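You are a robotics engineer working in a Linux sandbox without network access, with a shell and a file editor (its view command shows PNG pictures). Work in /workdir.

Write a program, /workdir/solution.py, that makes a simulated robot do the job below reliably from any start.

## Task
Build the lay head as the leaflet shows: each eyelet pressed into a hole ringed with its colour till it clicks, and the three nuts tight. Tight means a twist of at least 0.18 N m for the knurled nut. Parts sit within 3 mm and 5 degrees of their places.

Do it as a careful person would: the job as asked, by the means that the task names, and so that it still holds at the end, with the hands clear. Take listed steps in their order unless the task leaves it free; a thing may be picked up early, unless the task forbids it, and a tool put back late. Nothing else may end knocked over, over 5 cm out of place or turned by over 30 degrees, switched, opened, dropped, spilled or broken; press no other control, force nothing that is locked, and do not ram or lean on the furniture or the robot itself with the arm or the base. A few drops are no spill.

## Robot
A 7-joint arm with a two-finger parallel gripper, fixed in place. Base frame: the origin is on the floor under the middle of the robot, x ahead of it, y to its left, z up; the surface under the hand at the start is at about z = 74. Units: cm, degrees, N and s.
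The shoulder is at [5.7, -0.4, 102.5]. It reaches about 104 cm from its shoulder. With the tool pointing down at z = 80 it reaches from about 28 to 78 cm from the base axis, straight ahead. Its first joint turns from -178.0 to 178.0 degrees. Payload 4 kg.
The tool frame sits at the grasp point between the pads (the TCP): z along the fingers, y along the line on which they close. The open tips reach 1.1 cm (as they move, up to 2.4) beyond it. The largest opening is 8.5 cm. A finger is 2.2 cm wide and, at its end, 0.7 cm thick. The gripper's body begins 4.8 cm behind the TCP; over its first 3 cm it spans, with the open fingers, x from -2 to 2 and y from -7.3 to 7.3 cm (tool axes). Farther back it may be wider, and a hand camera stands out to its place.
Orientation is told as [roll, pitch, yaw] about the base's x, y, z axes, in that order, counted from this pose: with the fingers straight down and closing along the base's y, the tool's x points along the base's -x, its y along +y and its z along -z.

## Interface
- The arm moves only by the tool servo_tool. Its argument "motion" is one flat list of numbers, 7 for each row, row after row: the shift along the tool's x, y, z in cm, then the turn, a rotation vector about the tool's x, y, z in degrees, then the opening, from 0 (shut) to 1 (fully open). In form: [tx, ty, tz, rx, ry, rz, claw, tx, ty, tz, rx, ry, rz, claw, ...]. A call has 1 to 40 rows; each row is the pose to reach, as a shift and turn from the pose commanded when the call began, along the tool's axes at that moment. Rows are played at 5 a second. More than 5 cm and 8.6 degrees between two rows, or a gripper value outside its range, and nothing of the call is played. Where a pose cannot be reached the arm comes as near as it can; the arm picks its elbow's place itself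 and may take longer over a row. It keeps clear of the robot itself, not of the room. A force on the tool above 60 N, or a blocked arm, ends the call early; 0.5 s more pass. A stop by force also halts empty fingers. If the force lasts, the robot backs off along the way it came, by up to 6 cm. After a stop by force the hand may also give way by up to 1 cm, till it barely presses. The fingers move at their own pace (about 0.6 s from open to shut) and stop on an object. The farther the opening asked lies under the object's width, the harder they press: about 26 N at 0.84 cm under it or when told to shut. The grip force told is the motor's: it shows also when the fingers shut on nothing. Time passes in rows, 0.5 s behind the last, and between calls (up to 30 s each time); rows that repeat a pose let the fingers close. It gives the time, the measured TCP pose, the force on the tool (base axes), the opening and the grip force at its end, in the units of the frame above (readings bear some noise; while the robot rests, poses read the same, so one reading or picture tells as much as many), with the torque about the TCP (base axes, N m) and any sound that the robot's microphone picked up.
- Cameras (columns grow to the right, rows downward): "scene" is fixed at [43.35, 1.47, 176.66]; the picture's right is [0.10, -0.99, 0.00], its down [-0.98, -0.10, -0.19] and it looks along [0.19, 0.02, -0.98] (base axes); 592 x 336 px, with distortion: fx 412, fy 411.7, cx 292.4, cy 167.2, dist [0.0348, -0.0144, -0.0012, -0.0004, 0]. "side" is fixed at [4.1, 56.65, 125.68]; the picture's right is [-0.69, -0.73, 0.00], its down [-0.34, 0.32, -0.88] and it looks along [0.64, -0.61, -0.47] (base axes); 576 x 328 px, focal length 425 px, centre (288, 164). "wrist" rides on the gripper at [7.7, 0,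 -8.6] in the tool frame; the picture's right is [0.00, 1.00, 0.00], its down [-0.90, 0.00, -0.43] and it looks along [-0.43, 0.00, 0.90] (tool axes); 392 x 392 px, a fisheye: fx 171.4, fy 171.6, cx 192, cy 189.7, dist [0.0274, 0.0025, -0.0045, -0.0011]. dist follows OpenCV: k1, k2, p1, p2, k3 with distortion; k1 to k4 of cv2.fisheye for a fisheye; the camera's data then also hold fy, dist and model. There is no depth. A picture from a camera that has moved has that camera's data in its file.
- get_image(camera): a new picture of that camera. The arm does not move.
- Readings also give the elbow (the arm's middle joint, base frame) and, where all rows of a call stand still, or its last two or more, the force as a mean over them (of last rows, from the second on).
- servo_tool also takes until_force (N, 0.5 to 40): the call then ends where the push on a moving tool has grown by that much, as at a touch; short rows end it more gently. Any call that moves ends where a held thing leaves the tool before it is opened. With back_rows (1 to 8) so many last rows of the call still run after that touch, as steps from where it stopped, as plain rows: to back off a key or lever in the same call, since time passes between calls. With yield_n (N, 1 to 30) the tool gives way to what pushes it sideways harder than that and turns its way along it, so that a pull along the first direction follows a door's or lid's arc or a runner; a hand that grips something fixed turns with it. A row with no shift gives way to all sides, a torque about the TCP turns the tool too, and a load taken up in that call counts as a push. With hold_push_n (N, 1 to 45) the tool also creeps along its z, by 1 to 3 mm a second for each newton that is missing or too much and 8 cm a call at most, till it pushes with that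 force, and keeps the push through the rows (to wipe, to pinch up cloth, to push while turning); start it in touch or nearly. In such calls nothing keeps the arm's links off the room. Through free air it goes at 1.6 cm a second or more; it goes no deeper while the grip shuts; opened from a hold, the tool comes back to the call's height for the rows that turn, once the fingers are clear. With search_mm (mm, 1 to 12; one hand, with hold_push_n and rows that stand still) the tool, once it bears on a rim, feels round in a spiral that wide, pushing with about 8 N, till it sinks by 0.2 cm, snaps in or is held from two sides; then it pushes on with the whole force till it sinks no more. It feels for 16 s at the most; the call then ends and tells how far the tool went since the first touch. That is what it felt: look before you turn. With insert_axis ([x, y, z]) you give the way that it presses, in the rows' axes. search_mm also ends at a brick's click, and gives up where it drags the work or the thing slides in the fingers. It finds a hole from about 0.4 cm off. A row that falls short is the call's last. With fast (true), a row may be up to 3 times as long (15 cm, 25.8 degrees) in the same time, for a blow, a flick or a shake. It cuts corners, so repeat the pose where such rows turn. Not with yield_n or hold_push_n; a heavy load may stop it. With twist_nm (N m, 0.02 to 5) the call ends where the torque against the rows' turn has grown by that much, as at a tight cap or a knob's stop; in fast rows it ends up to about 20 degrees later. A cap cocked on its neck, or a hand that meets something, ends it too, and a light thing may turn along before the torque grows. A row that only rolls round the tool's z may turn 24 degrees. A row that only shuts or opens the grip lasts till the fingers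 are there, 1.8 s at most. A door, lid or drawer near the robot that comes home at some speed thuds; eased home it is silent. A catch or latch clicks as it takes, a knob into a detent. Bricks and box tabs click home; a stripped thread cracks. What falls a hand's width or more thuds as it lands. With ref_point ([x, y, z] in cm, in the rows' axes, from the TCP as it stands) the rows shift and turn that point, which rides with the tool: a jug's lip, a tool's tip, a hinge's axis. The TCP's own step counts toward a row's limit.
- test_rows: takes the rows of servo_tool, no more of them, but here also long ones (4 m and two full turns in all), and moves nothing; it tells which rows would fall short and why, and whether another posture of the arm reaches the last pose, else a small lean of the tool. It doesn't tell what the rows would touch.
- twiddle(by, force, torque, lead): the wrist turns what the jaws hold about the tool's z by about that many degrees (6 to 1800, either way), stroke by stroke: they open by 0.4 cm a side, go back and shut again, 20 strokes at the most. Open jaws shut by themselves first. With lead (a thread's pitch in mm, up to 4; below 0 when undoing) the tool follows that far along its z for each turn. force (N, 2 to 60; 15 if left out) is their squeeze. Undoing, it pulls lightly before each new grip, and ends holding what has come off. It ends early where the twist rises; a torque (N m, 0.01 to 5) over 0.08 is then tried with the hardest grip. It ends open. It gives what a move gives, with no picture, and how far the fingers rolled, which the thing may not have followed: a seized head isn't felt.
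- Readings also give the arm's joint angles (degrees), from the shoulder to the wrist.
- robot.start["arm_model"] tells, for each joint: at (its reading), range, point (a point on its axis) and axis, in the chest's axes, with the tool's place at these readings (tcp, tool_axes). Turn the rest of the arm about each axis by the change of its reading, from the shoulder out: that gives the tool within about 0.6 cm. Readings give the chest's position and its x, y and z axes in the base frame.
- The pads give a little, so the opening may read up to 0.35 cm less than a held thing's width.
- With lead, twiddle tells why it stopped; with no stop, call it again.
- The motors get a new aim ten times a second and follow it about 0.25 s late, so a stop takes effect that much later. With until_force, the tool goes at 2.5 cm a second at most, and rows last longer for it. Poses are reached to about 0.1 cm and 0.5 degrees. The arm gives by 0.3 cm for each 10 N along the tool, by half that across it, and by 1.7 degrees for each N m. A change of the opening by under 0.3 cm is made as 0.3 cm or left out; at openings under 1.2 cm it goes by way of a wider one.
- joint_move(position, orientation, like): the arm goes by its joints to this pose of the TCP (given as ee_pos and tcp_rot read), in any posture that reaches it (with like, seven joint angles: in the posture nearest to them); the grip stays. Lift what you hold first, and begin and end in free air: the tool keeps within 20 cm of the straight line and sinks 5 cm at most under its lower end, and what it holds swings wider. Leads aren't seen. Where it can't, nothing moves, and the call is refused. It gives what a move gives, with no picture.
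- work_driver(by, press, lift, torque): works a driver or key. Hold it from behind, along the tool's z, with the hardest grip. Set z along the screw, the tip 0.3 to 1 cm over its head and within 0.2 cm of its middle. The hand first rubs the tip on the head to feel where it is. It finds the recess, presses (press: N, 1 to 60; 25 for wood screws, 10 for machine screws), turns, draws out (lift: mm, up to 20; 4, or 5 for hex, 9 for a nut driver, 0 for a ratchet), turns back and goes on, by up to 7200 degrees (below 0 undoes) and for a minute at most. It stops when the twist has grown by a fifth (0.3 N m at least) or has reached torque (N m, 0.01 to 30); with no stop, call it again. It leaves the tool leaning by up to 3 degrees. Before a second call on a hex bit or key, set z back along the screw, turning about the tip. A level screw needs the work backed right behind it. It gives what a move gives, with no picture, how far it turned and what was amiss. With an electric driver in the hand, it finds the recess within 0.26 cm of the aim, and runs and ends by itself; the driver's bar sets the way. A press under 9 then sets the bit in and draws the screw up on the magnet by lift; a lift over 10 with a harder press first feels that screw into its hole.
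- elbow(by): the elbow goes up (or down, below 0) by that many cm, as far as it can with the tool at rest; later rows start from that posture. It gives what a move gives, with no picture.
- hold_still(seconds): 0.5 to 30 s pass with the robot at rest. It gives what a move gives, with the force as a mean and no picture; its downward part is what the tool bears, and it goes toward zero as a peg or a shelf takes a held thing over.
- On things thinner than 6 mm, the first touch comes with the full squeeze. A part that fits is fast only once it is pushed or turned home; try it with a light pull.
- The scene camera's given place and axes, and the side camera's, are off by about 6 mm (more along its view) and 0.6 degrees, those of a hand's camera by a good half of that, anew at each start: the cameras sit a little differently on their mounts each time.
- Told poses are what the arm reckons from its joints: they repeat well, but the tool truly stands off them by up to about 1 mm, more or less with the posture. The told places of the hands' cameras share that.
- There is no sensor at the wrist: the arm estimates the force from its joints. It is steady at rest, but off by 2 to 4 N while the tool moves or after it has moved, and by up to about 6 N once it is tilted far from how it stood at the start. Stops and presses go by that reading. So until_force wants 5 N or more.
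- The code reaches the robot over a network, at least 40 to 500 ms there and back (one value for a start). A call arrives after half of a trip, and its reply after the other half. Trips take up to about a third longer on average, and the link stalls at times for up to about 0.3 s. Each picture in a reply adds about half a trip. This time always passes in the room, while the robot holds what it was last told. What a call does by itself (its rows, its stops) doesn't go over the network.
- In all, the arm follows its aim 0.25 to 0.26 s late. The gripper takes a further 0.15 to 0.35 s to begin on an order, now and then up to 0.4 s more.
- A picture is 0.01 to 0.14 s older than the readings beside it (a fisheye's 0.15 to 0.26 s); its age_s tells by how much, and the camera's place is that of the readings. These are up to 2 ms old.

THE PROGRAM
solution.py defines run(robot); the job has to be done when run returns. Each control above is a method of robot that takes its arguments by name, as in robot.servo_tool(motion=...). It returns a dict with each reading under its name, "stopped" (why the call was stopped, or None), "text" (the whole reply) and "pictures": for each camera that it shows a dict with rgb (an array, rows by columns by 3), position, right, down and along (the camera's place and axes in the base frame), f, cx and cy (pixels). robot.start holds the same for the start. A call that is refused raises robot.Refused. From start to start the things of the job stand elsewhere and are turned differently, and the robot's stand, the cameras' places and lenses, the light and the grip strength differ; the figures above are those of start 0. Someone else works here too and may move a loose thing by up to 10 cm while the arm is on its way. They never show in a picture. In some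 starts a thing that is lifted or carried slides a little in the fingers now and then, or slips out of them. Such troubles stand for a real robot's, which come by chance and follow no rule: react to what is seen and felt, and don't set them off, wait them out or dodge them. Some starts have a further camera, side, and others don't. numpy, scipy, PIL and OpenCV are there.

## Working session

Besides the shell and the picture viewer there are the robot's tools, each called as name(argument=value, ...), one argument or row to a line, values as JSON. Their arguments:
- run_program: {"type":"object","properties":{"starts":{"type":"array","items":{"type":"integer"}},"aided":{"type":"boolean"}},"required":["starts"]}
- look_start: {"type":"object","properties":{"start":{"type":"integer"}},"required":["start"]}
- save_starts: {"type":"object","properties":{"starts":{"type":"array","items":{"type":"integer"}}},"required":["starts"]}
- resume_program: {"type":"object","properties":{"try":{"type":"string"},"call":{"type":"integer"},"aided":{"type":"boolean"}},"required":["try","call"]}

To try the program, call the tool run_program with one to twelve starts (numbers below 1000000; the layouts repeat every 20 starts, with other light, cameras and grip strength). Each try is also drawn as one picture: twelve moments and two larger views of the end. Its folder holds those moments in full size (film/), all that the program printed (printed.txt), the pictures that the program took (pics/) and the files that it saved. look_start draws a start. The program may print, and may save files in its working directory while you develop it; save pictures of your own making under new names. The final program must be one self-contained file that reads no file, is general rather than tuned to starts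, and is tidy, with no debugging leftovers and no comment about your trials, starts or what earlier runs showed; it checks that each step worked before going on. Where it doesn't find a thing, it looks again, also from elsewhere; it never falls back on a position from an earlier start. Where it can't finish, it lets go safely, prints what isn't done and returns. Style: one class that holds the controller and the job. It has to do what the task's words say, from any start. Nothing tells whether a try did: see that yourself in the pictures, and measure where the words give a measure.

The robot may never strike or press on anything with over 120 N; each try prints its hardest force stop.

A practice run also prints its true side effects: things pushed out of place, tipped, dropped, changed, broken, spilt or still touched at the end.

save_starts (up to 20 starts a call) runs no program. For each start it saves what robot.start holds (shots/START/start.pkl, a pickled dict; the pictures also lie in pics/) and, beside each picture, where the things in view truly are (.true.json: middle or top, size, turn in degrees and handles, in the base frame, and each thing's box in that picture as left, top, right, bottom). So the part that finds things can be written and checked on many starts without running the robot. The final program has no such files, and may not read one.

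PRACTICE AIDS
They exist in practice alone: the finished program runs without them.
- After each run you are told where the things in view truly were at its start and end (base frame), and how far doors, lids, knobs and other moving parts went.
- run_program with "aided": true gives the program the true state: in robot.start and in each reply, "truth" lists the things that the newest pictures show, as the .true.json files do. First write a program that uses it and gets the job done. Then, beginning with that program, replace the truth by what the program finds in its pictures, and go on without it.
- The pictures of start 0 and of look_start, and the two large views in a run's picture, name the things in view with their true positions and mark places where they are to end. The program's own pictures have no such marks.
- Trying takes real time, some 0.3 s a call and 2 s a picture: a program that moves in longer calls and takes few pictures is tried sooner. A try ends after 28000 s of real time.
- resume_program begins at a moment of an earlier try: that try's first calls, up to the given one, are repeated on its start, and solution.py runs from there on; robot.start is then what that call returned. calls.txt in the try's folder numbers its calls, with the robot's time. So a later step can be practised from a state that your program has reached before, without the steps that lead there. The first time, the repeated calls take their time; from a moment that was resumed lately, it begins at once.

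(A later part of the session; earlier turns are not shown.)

```bash
cd /workdir; sed -n 780,1130p solution.py
```

```text
# ---------------------------------------------------------------- the controller and the job

class LayHeadBuilder:
    """Takes the arm through the leaflet's steps and checks each by sight, touch or sound."""

    def __init__(self, robot):
        self.robot = robot
        self.sounds = ""
        self.read(robot.start)
        self.aim, self.stance = self.tool, stance_of(self.tool, 0)
        self.opening = FULL_GAP
        self.mount = np.zeros(6)
        self.table = TABLE_LEVEL
        self.plate = None
        self.colours = []                              # of the rings, hole by hole
        self.fitted = []                               # (kind, seat in the plate's frame)
        self.stock = []                                # the loose parts seen: kind, pose, quality
        self.held = None
        self.left_at = None                            # where the part in hand was dropped or set down
        self.bumps = []                                # spheres where the fingers met something unseen

    # ------------------------------------------------------------ moving

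    def read(self, reply):
        self.reply, self.gap = reply, reply["finger_gap"]
        rotation = Rotation.from_euler("xyz", reply["tcp_rot"], degrees=True).as_matrix() @ FINGERS_DOWN
        self.tool = np.array(reply["ee_pos"], float), rotation
        self.sounds += str(reply.get("heard") or "")

    def resync(self, turned=0.0):
        """Takes the measured pose for the commanded one, after a call that moved the arm by itself."""
        self.aim, self.stance = self.tool, stance_of(self.tool, self.stance[3] + turned)

    def move(self, *path, gap=None, step=4.0, rest=0, **options):
        """Moves through stances on straight lines. Returns whether a force ended the move."""
        self.opening = self.opening if gap is None else min(gap, FULL_GAP)
        stances = [self.stance]
        for goal in path:
            change = goal - stances[-1]
            count = int(np.ceil(max(np.linalg.norm(change[:3]) / step, np.linalg.norm(change[3:]) / 7, 1)))
            stances += list(np.linspace(stances[-1], goal, count + 1)[1:])
        stances += stances[-1:] * rest
        for first in range(1, len(stances), 24):
            leg = stances[first:first + 24]
            rows = [[*relative(self.aim, stance[:3]),
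                     *Rotation.from_matrix(self.aim[1].T @ hand_rotation(*stance[3:])).as_rotvec(degrees=True),
                     self.opening / FULL_GAP] for stance in leg]
            parts = int(np.linalg.norm(rows[0][3:6]) // 8) + 1
            rows[:1] = [[*np.multiply(rows[0][:6], count / parts), rows[0][6]] for count in range(1, parts + 1)]
            self.read(self.robot.servo_tool(motion=np.ravel(rows).tolist(), **options))
            if any(name.startswith("out of reach") for name in self.reply):
                self.resync()
                raise RuntimeError("the arm fell short")
            stop = self.reply["stopped"] or ""
            if "row's line" in stop and "until_force" in options:
                along = leg[-1] - self.stance
                self.stance = self.stance + along * ((self.tool[0] - self.stance[:3]) @ along[:3]
                                                     / (along[:3] @ along[:3]))
                self.aim = pose_of(self.stance)
            elif stop or "hold_push_n" in options:
                self.resync()
            else:
                self.stance, self.aim = leg[-1], pose_of(leg[-1])
            self.check_held()
            if stop:
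                return True
        return False

    def check_held(self):
        if self.held and self.gap < self.held.gap - 0.3:
            self.held, self.left_at = None, self.tool[0]
            raise RuntimeError("the part slipped out of the fingers")

    def clear_level(self):
        """The height of the TCP at which the fingers and what they hold pass over the work."""
        below = 2.6
        if self.held:
            below = max(below, self.held.grasp[0][2] + PARTS[self.held.kind].height)
        return self.table + PLATE_HEIGHT + STUD_HEIGHT + 2.2 + below

    def high_over(self, stance):
        return within_reach(raised(stance, max(self.clear_level() - stance[2], 5)))

    def travel(self, goal, gap=None):
        """Goes up, across and down to a stance."""
        level = self.clear_level()
        up, over = (within_reach(raised(stance, max(level - stance[2], 0))) for stance in (self.stance, goal))
        path = [up, up] * bool(up[2] > self.stance[2] + 0.3) + [over] + [over, goal] * bool(over[2] > goal[2])
        if self.move(*path, gap=gap, step=3.0 if self.held else 4.0, rest=1):
            raise RuntimeError("the way was blocked: " + self.reply["stopped"])

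    def take_work_posture(self):
        """Flips the wrist, high over the near edge of the table."""
        for place in ([44, 8, 106], [48, 0, 104], [44, -10, 108], [40, 20, 104], [40, -20, 104], [52, 4, 100]):
            try:
                self.read(self.robot.joint_move(position=place, orientation=[0, 0, 0], like=WORK_POSTURE))
            except self.robot.Refused:
                continue
            self.resync()
            return
        raise RuntimeError("the arm cannot take its working posture")

    # ------------------------------------------------------------ looking

    def look(self):
        """A picture from the hand at rest; the commanded pose is also drawn towards the measured one."""
        self.read(self.robot.hold_still(seconds=0.5))
        self.check_held()
        drift, twist = compose(inverse(self.aim), self.tool)
        if np.linalg.norm(drift) > 0.17 or Rotation.from_matrix(twist).magnitude() > np.radians(0.6):
            self.resync()
        drift = 0.25 * (self.tool[0] - self.aim[0])
        self.stance, self.aim = self.stance + np.r_[drift, 0, 0], (self.aim[0] + drift, self.aim[1])
        picture = self.robot.get_image(camera="wrist")["pictures"]["wrist"]
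        return make_view(picture, self.tool, self.gap, self.mount)

    def views_of_table(self, near):
        """Pictures from a fan of viewpoints over the table, beginning with those nearest to a point."""
        for radius, tilt, bearings in ((62, 12, range(-36, 37, 18)), (70, 24, range(-27, 28, 18)),
                                       (46, 0, range(-45, 46, 30)), (62, 12, (-54, 54))):
            for angle in sorted(bearings, key=lambda angle: abs(angle - bearing(near))):
                x, y, _ = SHOULDER + polar(radius, angle)
                self.travel(within_reach(np.array([x, y, self.table + 18, angle, tilt])),
                            gap=None if self.held else FULL_GAP)
                yield self.look()

    def solids(self):
        """What stands on the plate or hangs over it, as cylinders in the plate's frame."""
        solids = [(*polar(*stud)[:2], 0, STUD_HEIGHT, STUD_RADIUS + 0.2) for stud in STUDS]
        parts = [(kind, seat) for kind, seat in self.fitted if kind not in EYELETS]
        if self.held:
            parts.append((self.held.kind, compose(inverse(self.plate), self.held_pose())))
        for kind, pose in parts:
            solids += [(*top[:2], top[2] - height, top[2], radius + 0.15)
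                       for top, radius, height in cylinders(kind, pose)]
        return solids

    def fit_plate(self, view, pose, freedom=(0.5, 0.5, 0, 0, 0, 2), search=2):
        filled = [(kind, seat) for kind, seat in self.fitted if kind in EYELETS]
        solids = self.solids()
        return fit_edges([view], lambda eye: plate_model(eye, filled, solids), pose, freedom, search)

    def detect_plate(self, view, freedom=(1, 1, 0, 0, 0, 4)):
        """The best fit of the plate anywhere in a picture."""
        thirds = (0, 120, 240) if self.fitted else (0,)
        fits = [self.fit_plate(view, (centre, turn([0, 0, third]) @ rotation), freedom, search=3)
                for centre, rotation in find_plate(view, self.table + PLATE_HEIGHT) for third in thirds]
        return max(fits, key=lambda fit: fit.quality, default=SimpleNamespace(quality=0))

    def over_plate(self, height, yaw=0.0):
        return within_reach(np.array([*(self.plate[0] + height * UP), yaw, 0.0]))

    def search_plate(self, freedom=(1, 1, 0, 0, 0, 4)):
        """Looks over the table until the plate shows, and then again from right above it."""
        for view in self.views_of_table(self.plate[0] if self.plate else polar(60, 0)):
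            rough = self.detect_plate(view, freedom)
            if rough.quality > 0.3:
                self.plate = self.plate or rough.pose
                self.travel(within_reach(np.array([*rough.pose[0][:2] + [2, 0], self.table + 17, 0, 0])))
                fit = self.detect_plate(self.look(), freedom)
                if fit.quality > 0.7:
                    self.plate = (np.r_[fit.pose[0][:2], self.table + PLATE_HEIGHT], turn([0, 0, heading(fit.pose[1])]))
                    return
        raise RuntimeError("the lay plate is not to be seen")

    def measure_table(self):
        """Touches the middle of the plate with shut fingers."""
        yaw = wrapped(heading(self.plate[1]), 60)
        self.travel(self.over_plate(12, yaw), gap=0)
        touching = self.over_plate(tip_length(0), yaw)
        if self.move(raised(touching, 1.2), step=0.5, until_force=8) \
                or not self.move(raised(touching, -1.5), step=0.2, until_force=6):
            raise RuntimeError("the plate was not where it was seen")
        self.move(raised(self.stance, -0.3), rest=1)
        level = self.tool[0][2] - tip_length(0)
        self.table, self.plate[0][2] = level - PLATE_HEIGHT, level

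    def calibrate(self):
        """Finds the camera's true mount from pictures of the plate all round, and reads the rings."""
        views, fits = [], []
        for aside, height, yaw in ((0, 11.5, -100), (-6, 18, -50), (8, 11.5, 0), (-8, 11.5, 0),
                                   (6, 18, 50), (0, 11.5, 100)):
            self.travel(self.over_plate(height, yaw) + [0, aside, 0, 0, 0], gap=FULL_GAP)
            views.append(self.look())
        for freedom, search in (((1, 1, 0.5, 1, 1, 2), 9), ((0.1, 0.1, 0.1, 0.2, 0.2, 0.3), 0)):
            fits = [self.fit_plate(view, self.plate, freedom, search) for view in views]
            if min(fit.quality for fit in fits) < 0.7:
                raise RuntimeError("the plate did not stay in sight")
            mount, self.plate, error = adjust_mount(fits, self.plate)
        if error > 0.2:
            raise RuntimeError("the pictures of the plate disagree")
        self.mount = mount
        self.colours = ring_kinds(views, self.plate)

    def prepare(self):
        self.search_plate(freedom=(1, 1, 0.5, 1, 1, 4))
        self.measure_table()
        self.calibrate()
        for view in islice(self.views_of_table(polar(60, -90)), 5):
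            self.notice(view)

    def track_plate(self, view):
        """Brings the plate's pose up to date. Returns how far the plate has moved."""
        before = self.plate
        fit = self.fit_plate(view, self.plate)
        if fit.quality < 0.7:
            fit = self.detect_plate(view)
        if fit.quality > 0.7:
            self.plate = fit.pose
        else:
            self.search_plate()
        return level_distance(apply(before, polar(9, [0, 120, 240])), apply(self.plate, polar(9, [0, 120, 240]))).max()

    def notice(self, view):
        """Brings the stock up to date: what shows beside the plate is added, what fails to show is dropped."""
        seen = [item for item in find_stored_parts(view, self.table)
                if level_distance(on_level(view.eye, item.pose[0], self.plate[0][2]), self.plate[0]) > PLATE_RADIUS]
        for old in self.stock[:]:
            again = next((item for item in seen if same_part(item, old)), None)
            if again:
                again.sightings += old.sightings
            if again or (level_distance(old.pose[0], view.eye) < 0.6 * (view.eye[2] - old.pose[0][2])
                         and in_sight(view, old.pose[0] + polar(2.0, np.arange(0, 360, 45))).all()):
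                self.forget(old)
        self.stock += seen

    def forget(self, item):
        self.stock = [other for other in self.stock if other is not item]

    def find(self, kind):
        """A loose part of a kind: the surest and handiest that is known, else the first that shows, else None."""
        views = self.views_of_table(self.tool[0])
        while not any(item.kind == kind for item in self.stock):
            view = next(views, None)
            if view is None:
                return None
            self.notice(view)
        return max((item for item in self.stock if item.kind == kind),
                   key=lambda item: min(item.sightings, 2) - 0.01 * level_distance(item.pose[0], SHOULDER))

    # ------------------------------------------------------------ planning grasps

    def known_things(self, without=None):
        """The studs, the fitted parts and the stock, as upright cylinders (top, radius, height)."""
        posts = [(apply(self.plate, polar(*stud, STUD_HEIGHT)), STUD_RADIUS, STUD_HEIGHT) for stud in STUDS]
        for kind, seat in self.fitted:
            posts += cylinders(kind, compose(self.plate, seat))
        for item in self.stock:
            if item is not without and item.sightings > 1:
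                posts += cylinders(item.kind, item.pose)
        return posts

    def obstacles(self, near, without=None):
        """Spheres that stand for the things round a point."""
        posts = self.known_things(without)
        if level_distance(near, self.plate[0]) > PLATE_RADIUS:
            rim = self.plate[0] + polar(PLATE_RADIUS - 0.6, np.arange(0, 360, 6))
            posts += [(top, 0.6, PLATE_HEIGHT) for top in rim]
        return np.vstack([[0, 0, 0, 0], *self.bumps] + [post(top, radius, height) for top, radius, height in posts
                                                        if 0.5 < level_distance(top, near) < 16])

    def best_stance(self, kind, grasp, top, yaws, rise, obstacles):
        """Of these yaws, the stance at a part's top with room for the fingers, in reach up to a rise above."""
        best, best_merit = None, -np.inf
        for yaw in yaws:
            stance = holding_stance(grasp, top, yaw)
            if reach(raised(stance, rise)) < (FULL_REACH if kind == "nut" else EASY_REACH):
                room = hand_clearance(pose_of(stance), 2 * PARTS[kind].radius + 1.2, obstacles)
                merit = min(room, 0.8) - 0.004 * abs(yaw - bearing(top))
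                if room > 0.1 and merit > best_merit:
                    best, best_merit = stance, merit
        return best

    def placing_stance(self, kind, grasp, seat):
        top = apply(self.plate, seat[0])
        yaws = range(30 if kind == "nut" else -90, 91, 5)
        if kind == "carrier":
            yaws = [wrapped(heading(self.plate[1]) - grasp_angles(grasp)[1], 120) + third for third in (-120, 0, 120)]
            yaws = [yaw for yaw in yaws if abs(yaw) < 100]
        rise = STUD_HEIGHT + 0.7 + PARTS[kind].height - PARTS[kind].seat
        obstacles = self.obstacles(top)
        if kind in ("nut", "die"):
            obstacles = obstacles[obstacles[:, 2] > top[2] - 1.0]
        return self.best_stance(kind, grasp, top, yaws, rise, np.vstack([[0, 0, 0, 0], obstacles]))

    def picking_stance(self, item, seat):
        """The least tilted stance in which an upright part can be both taken and fitted, or None."""
        obstacles = self.obstacles(item.pose[0], without=item)
        yaws = range(-90, 91, 5)
        if item.kind == "carrier":
            yaws = wrapped(heading(item.pose[1]), 60) + np.array([-60, 0, 60])
        for tilt in range(0, 39, 2):
            stance = self.best_stance(item.kind, plan_grasp(item.kind, tilt), item.pose[0], yaws, 4, obstacles)
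            if stance is not None:
                grasp = plan_grasp(item.kind, tilt, heading(item.pose[1]) - stance[3])
                if self.placing_stance(item.kind, grasp, seat) is not None:
                    return stance
        return None

    def turning_plan(self, item):
        """Of the ways to take a part that lies anyhow, the one with room that turns it up best."""
        kind, (top, rotation) = item.kind, item.pose
        poses = [item.pose] + [(top - PARTS[kind].height * rotation[:, 2], rotation * [1, -1, -1])] * (kind in STEEL)
        middle = apply(item.pose, -PARTS[kind].height / 2 * UP)
        obstacles = self.obstacles(middle, without=item)
        obstacles = obstacles[(obstacles[:, 2] > lowest(kind, item.pose) + 0.15) | (obstacles[:, 3] == 0)]
        best, best_merit = None, -np.inf
        for pose, yaw, tilt in product(poses, bearing(top) + np.arange(-120, 151, 6), range(LEAST_TILT, 37, 4)):
            plan = plan_turn(kind, pose, yaw, tilt)
            tool = pose_of(plan.stance)
            if LEAST_REACH < reach(raised(plan.stance, 5)) < EASY_REACH > level_distance(apply(tool, LENS), SHOULDER):
                room = hand_clearance(tool, plan.width + 0.9, obstacles)
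                merit = 4 * min(room, 0.1) + min(room, 0.5) - plan.left / 60 - (tilt / 80) ** 2 - (plan.last / 200) ** 2
                if merit > best_merit:
                    best, best_merit = plan, merit
        if best is None:
            raise RuntimeError(f"the {kind} lies out of reach")
        return best

    # ------------------------------------------------------------ taking and placing

    def held_pose(self):
        return compose(self.tool, self.held.grasp)

    def track_held(self, view):
        """Brings the held part's pose up to date, if it has slid in the fingers."""
        fit = fit_in_fingers(view, self.held.kind, self.held_pose())
        if fit.quality > 0.65 and abs(fit.pose[0][2] - self.held_pose()[0][2]) > 0.14:
            self.held.grasp = compose(inverse(self.tool), fit.pose)

    def hover(self, item, seat):
        """Brings the open fingers high over an upright part. Returns whether there is room to take it."""
        stance = self.picking_stance(item, seat)
        if stance is not None:
            self.travel(self.high_over(stance), gap=2 * PARTS[item.kind].radius + 1.2)
        return stance is not None

    def spot(self, kind, seat):
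        """Hovers over a part of the stock that is still where it was seen. Returns it with the picture, or None."""
        for _ in range(10):
            item = self.find(kind)
            if item is None:
                return None
            if not self.hover(item, seat):
                self.forget(item)
                return self.retrieve(kind, seat, [item.pose[0]])
            view = self.look()
            self.notice(view)
            self.forget(item)
            again = next((new for new in self.stock if same_part(new, item)), None)
```

```bash
cd /workdir; sed -n 1130,1470p solution.py
```

```text
            again = next((new for new in self.stock if same_part(new, item)), None)
            if again:
                return again, view
        return None

    def close_in(self, item, view, seat):
        """Looks at a part again from close by. Returns the stance that takes it."""
        kind, stance = item.kind, self.picking_stance(item, seat)
        self.forget(item)
        self.left_at = item.pose[0]
        if stance is None:
            raise RuntimeError(f"there is no room to take the {kind}")
        self.move(within_reach(raised(stance, min(6, self.stance[2] - stance[2]))), rest=1)
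        if self.move(raised(stance, PARTS[kind].grip + 1.2), step=1.0, rest=1, until_force=10):
            self.bumped(kind)
        close, turns = self.look(), (0, 0, 2 * (kind == "carrier"))
        both = fit_part([view, close], kind, item.pose, (0.5, 0.5, 0.5, *turns), search=3)
        if both.quality > 0.7 and abs(both.pose[0][2] - item.pose[0][2]) > 0.45:
            item.pose = both.pose
        fit = fit_part([close], kind, item.pose, (0.3, 0.3, 0, *turns), search=2)
        if fit.quality < 0.6:
            raise RuntimeError(f"the {kind} is not where it was seen")
        item.pose = fit.pose
        return holding_stance(plan_grasp(kind, stance[4]), item.pose[0], stance[3])

    def bumped(self, kind):
        """Marks the places of the finger tips as taken, so that the next try comes another way."""
        for side in (-1, 1):
            self.bumps.append([*apply(self.tool, [0, side * (self.gap / 2 + 0.7), tip_length(self.gap)]), 0.3])
        raise RuntimeError(f"the fingers met something beside the {kind}")

    def take(self, kind, seat):
        """Takes the part that was left lying, else one from the stock, else one from wherever it lies."""
        part = PARTS[kind]
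        found = (self.left_at is not None and self.retrieve(kind, seat, [self.left_at])
                 or self.spot(kind, seat) or self.retrieve(kind, seat, self.search_points()))
        if not found:
            raise LookupError(f"no {kind} is to be seen")
        item, view = found
        stance = self.close_in(item, view, seat)
        self.move(raised(stance, part.grip + 0.6))
        self.move(stance, step=0.4, until_force=6)
        if self.tool[0][2] > stance[2] + 0.3:
            self.bumped(kind)
        self.move(self.stance, gap=0, rest=3)
        if abs(self.gap - 2 * part.radius) > 0.25:
            raise RuntimeError(f"the fingers did not shut on the {kind}")
        position, rotation = compose(inverse(self.tool), item.pose)
        self.lift(kind, (position * [1, 0, 1], plan_grasp(kind, stance[4], heading(item.pose[1]) - stance[3])[1]))

    def lift(self, kind, grasp):
        self.held, self.left_at, self.bumps = SimpleNamespace(kind=kind, gap=self.gap, grasp=grasp), None, []
        self.move(raised(self.stance, 2.5), step=0.6)

    def ease(self):
        """Stops pushing or pulling."""
        if abs(self.tool[0][2] - self.stance[2]) > 0.1:
            self.move(raised(self.stance, self.tool[0][2] - self.stance[2]))

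    def release(self):
        """Opens the fingers a little and draws them up clear of the part."""
        part = PARTS[self.held.kind]
        self.held, self.left_at = None, self.held_pose()[0]
        self.ease()
        self.move(self.stance, gap=self.gap + 1.1, rest=2)
        self.move(raised(self.stance, part.grip + 1.0), step=1.0)

    def height_over(self, seat):
        return self.held_pose()[0][2] - apply(self.plate, seat[0])[2]

    def line_up(self, seat):
        """Brings the held part to just above its hole or stud. Returns the stance that seats it."""
        kind = self.held.kind
        for _ in range(5):
            stance = self.placing_stance(kind, self.held.grasp, seat)
            if stance is None:
                raise RuntimeError(f"there is no room to fit the {kind}")
            self.travel(within_reach(raised(stance, self.clear_level() - stance[2])))
            for rise in (PARTS[kind].entry + 0.7, None):
                view = self.look()
                self.track_held(view)
                if self.track_plate(view) > 0.5:
                    break
                yaw = stance[3]
                if kind == "carrier":
                    yaw += wrapped(heading(self.plate[1]) - grasp_angles(self.held.grasp)[1] - yaw, 120)
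                stance = holding_stance(self.held.grasp, apply(self.plate, seat[0]), yaw)
                if rise is None:
                    return stance
                self.move(within_reach(raised(stance, self.stance[2] - stance[2] - 1)))
                if self.move(raised(stance, rise), step=1.0, rest=1, until_force=10):
                    break
        raise RuntimeError(f"the {kind} cannot be lined up")

    def lower(self, stance, seat, rest_on=0.0):
        """Lowers the held part until it bears. Returns how far above its seat that is."""
        self.move(raised(stance, PARTS[self.held.kind].entry + 0.4))
        self.move(raised(stance, PARTS[self.held.kind].entry - 0.4), step=0.15, until_force=7) \
            or self.move(raised(stance, rest_on - 0.5), step=0.3, until_force=7)
        return self.height_over(seat)

    def feel_in(self, seat):
        """Feels round with a part that bears on a rim. Returns how far above its seat it ends."""
        self.move(self.stance, rest=3, hold_push_n=9, search_mm=5, insert_axis=(-self.aim[1][2]).tolist())
        return self.height_over(seat)

    def insert(self, kind, seat, deep_enough):
        """Takes a part and lowers it into its hole or on its stud, to within deep_enough of its seat."""
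        if not self.held:
            self.take(kind, seat)
        self.sounds = ""
        stance = self.line_up(seat)
        left = self.lower(stance, seat)
        if left > deep_enough:
            self.feel_in(seat)
            self.move(raised(self.stance, -self.height_over(seat) - 0.5), step=0.3, until_force=7)
            left = self.height_over(seat)
        if left > deep_enough and not self.clicked():
            raise RuntimeError(f"the {kind} stops {left:.1f} cm above its seat")

    # ------------------------------------------------------------ getting a dropped part back

    def look_round(self, point):
        """Three slanting pictures of a point, from all round it."""
        centre = SHOULDER + polar(min(level_distance(point, SHOULDER), 66), bearing(point))
        views = []
        for yaw in bearing(point) + np.array([105, 0, -105]) * (1 if self.stance[3] > bearing(point) else -1):
            x, y, _ = centre - polar(3.0, yaw)
            self.travel(within_reach(np.array([x, y, self.clear_level(), yaw, -12.0])), gap=FULL_GAP)
            views.append(self.look())
        return views

    def search_points(self):
        """Points that cover the table within reach, the nearest to the plate first; then points between them."""
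        points = []
        for grid in ([(66, range(-54, 55, 18)), (44, range(-52, 53, 26))],
                     [(56, range(-50, 51, 20)), (66, range(-27, 28, 18))]):
            points += sorted((SHOULDER + polar(radius, angle) for radius, angles in grid for angle in angles),
                             key=lambda point: level_distance(point, self.plate[0]))
        return points

    def locate(self, kind, seat, points):
        """A part that lies anyhow near one of the points, seen from right round it, or None."""
        def strays(point):
            views = self.look_round(point)
            return find_strays(views, kind, self.plate[0], self.known_things(), compose(self.plate, seat))

        for point in points:
            for fit in strays(point):
                place = fit.pose[0]
                if level_distance(place, point) > 6:
                    fit = next((again for again in strays(place) if level_distance(again.pose[0], place) < 6), None)
                if fit:
                    return SimpleNamespace(kind=kind, pose=fit.pose, sightings=1)
        return None

    def retrieve(self, kind, seat, points):
        """Finds a stray part, stands it up if need be and hovers over it. Returns it with the picture, or None."""
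        for _ in range(6):
            self.left_at, item = None, self.locate(kind, seat, points)
            if item is None:
                return None
            self.stock = [other for other in self.stock if level_distance(other.pose[0], item.pose[0]) > 1.5]
            self.left_at = item.pose[0]
            if lean(item.pose[1]) < (3 if kind == "carrier" else 12):
                item.pose = item.pose[0], turn([0, 0, heading(item.pose[1])])
                if self.hover(item, seat):
                    return item, self.look()
            self.turn_up(item)
            points = [self.left_at]
        raise RuntimeError(f"the {kind} does not stand up")

    def turn_up(self, item):
        """Takes a part as it lies and sets it down on the bare table, as upright as the hand can turn it."""
        kind, plan = item.kind, self.turning_plan(item)
        self.travel(self.high_over(plan.stance), gap=plan.width + 0.9)
        self.move(within_reach(raised(plan.stance, self.stance[2] - plan.stance[2] - 1)))
        if self.move(raised(plan.stance, 3), step=1.0, rest=1, until_force=10):
            self.bumped(kind)
        if self.move(raised(plan.stance, -0.5), step=0.3, until_force=6):
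            self.move(raised(self.stance, self.tool[0][2] - self.stance[2] + 0.1))
        if self.tool[0][2] > plan.stance[2] + max(plan.depth - 0.1, 0.4):
            self.bumped(kind)
        self.move(self.stance, gap=0, rest=3)
        if self.gap < 0.9:
            raise RuntimeError(f"the fingers did not shut on the {kind}")
        self.lift(kind, compose(inverse(self.tool), item.pose))
        self.set_down(plan.last)

    def set_down(self, tilt):
        """Sets the held part down on the bare table between the plate and the robot, with the hand at a tilt."""
        held = self.held
        point = self.plate[0] - polar(PLATE_RADIUS + 11, bearing(self.plate[0]))
        yaw = bearing(point) - (72 if tilt > 25 else 0)
        part = compose((np.zeros(3), hand_rotation(yaw, tilt)), held.grasp)
        stance = np.r_[point[:2] - part[0][:2], self.table - lowest(held.kind, part), yaw, tilt]
        high = raised(stance, self.clear_level() - stance[2])
        self.travel(np.r_[high[:4], self.stance[4]])
        self.travel(high)
        if not self.move(raised(stance, 2.0), step=1.0, until_force=12):
            self.move(raised(stance, -2.0), step=0.2, until_force=6)
        self.release()
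        self.move(high, step=2.0)
        self.travel(high * [1, 1, 1, 1, 0])
        self.take_work_posture()

    # ------------------------------------------------------------ the steps

    def clicked(self):
        return self.sounds.rfind("snap") > self.sounds.rfind("pop")

    def push(self, force):
        """Presses straight down from a touch, by as much as the arm gives under that force."""
        self.move(raised(self.stance, -force / STIFFNESS), step=0.25, rest=2)

    def press_home(self):
        """Presses on an eyelet with the shut fingers, ever harder, until it clicks."""
        for force in (36, 52):
            self.move(self.stance, gap=0, rest=2)
            self.move(raised(self.stance, -3), step=0.3, until_force=6)
            self.push(force)
            self.ease()
            if self.clicked():
                return
        raise RuntimeError("the eyelet did not click")

    def fit_eyelet(self, kind, seat):
        self.insert(kind, seat, 0.35)
        self.push(20)
        self.release()
        if not self.clicked():
            self.press_home()

    def fit_loose(self, kind, seat):
        self.insert(kind, seat, 0.6)
        self.release()

    def start_nut(self, kind, seat):
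        """Sets a nut on its stud, gives it a third of a turn and tries it with a light pull."""
        if not self.held:
            self.take(kind, seat)
        entry = PARTS[kind].entry
        if abs(self.lower(self.line_up(seat), seat, rest_on=entry) - entry) > 0.4:
            raise RuntimeError("the nut does not rest on its stud")
        self.move(raised(self.stance, -0.3))
        self.move(self.stance + [0, 0, -0.05, -120, 0], rest=1)
        level = self.tool[0][2]
        self.move(raised(self.stance, 0.65), rest=2)
        if self.tool[0][2] > level + 0.17:
            raise RuntimeError("the nut did not catch its thread")
        self.ease()

    def bears_twist(self):
        """Whether the nut between the fingers stands up to a slow turn with the hardest grip."""
        self.move(self.stance * [1, 1, 1, 0, 0], gap=self.gap)
        self.move(self.stance, gap=0, rest=3)
        for torque in (NUT_TORQUE + 0.05, NUT_TORQUE - 0.05):
            if self.move(*[self.stance - [0, 0, 0, angle, 0] for angle in range(2, 31, 2)], twist_nm=torque):
                return True
        return False

    def tighten_nut(self):
        """Runs a nut down, and makes sure with one slow turn that it bears the twist."""
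        held, rolled = self.held, 0
        for _ in range(8):
            self.held, joint = None, self.reply["joint angles"][6]
            self.read(self.robot.twiddle(by=1800, force=15, torque=NUT_TORQUE, lead=NUT_PITCH))
            self.resync(turned=self.reply["joint angles"][6] - joint)
            rolled += self.reply["fingers rolled"]
            if (self.reply["stopped"] or rolled > 2200) and self.bears_twist():
                self.held = held
                self.release()
                if rolled < 1200:
                    raise RuntimeError("the nut jams before it is down")
                return
        raise RuntimeError("the nut does not get tight")

    def steps(self):
        """The leaflet's steps in their order: (how, kind, seat in the plate's frame)."""
        steps = [(self.fit_eyelet, kind, hole) for kind in EYELETS
                 for hole, colour in zip(HOLES, self.colours) if colour == kind]
        steps += [(self.fit_loose, "spacer", stud) for stud in STUDS] + [(self.fit_loose, "carrier", (0, 0))]
        steps += [(self.start_nut, "nut", stud) for stud in STUDS] + [(self.fit_loose, "die", (0, 0))]
        return [(how, kind, (polar(*place, PARTS[kind].seat), np.eye(3))) for how, kind, place in steps]

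    def persist(self, action, *arguments):
        """Does a step; when it goes wrong, draws back and tries again, every other time with a new grip."""
        for attempt in range(TRIES):
            try:
                if attempt:
                    self.draw_back()
                if self.held and attempt % 2 == 0:
                    self.set_down(grasp_angles(self.held.grasp)[0])
                return action(*arguments)
            except (RuntimeError, ValueError, self.robot.Refused) as trouble:
                if attempt == TRIES - 1:
                    raise
                print(f"Trying again: {trouble}")

    def draw_back(self):
        if not self.held:
            self.move(self.stance, gap=self.gap + 1.0, rest=2)
        self.move(within_reach(raised(self.stance, max(self.clear_level() - self.stance[2], 0))), step=1.5)

    def build(self):
        self.take_work_posture()
        self.persist(self.prepare)
        for how, kind, seat in self.steps():
            self.persist(how, kind, seat)
            if kind == "nut":
                self.tighten_nut()
            self.fitted.append((kind, seat))
            self.left_at = None
        self.travel(self.over_plate(18) + [-4, 0, 0, 0, 0], gap=FULL_GAP)

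    def let_go(self):
        """Sets down what the hand holds and draws the hand clear."""
        for _ in range(3):
            try:
                self.draw_back()
                if self.held:
                    self.set_down(grasp_angles(self.held.grasp)[0])
                return
            except (RuntimeError, self.robot.Refused) as trouble:
                print(f"Cannot let go yet: {trouble}")

    def run(self):
        try:
            self.build()
        except Exception as trouble:
            print(f"Stopping: {trouble}")
            self.let_go()
        fitted = [kind for kind, _ in self.fitted]
        missing = [f"{part.count - fitted.count(kind)} x {kind}" for kind, part in PARTS.items()
                   if fitted.count(kind) < part.count]
        print("Not fitted: " + ", ".join(missing) if missing else "The lay head is built.")


def run(robot):
    LayHeadBuilder(robot).run()
```

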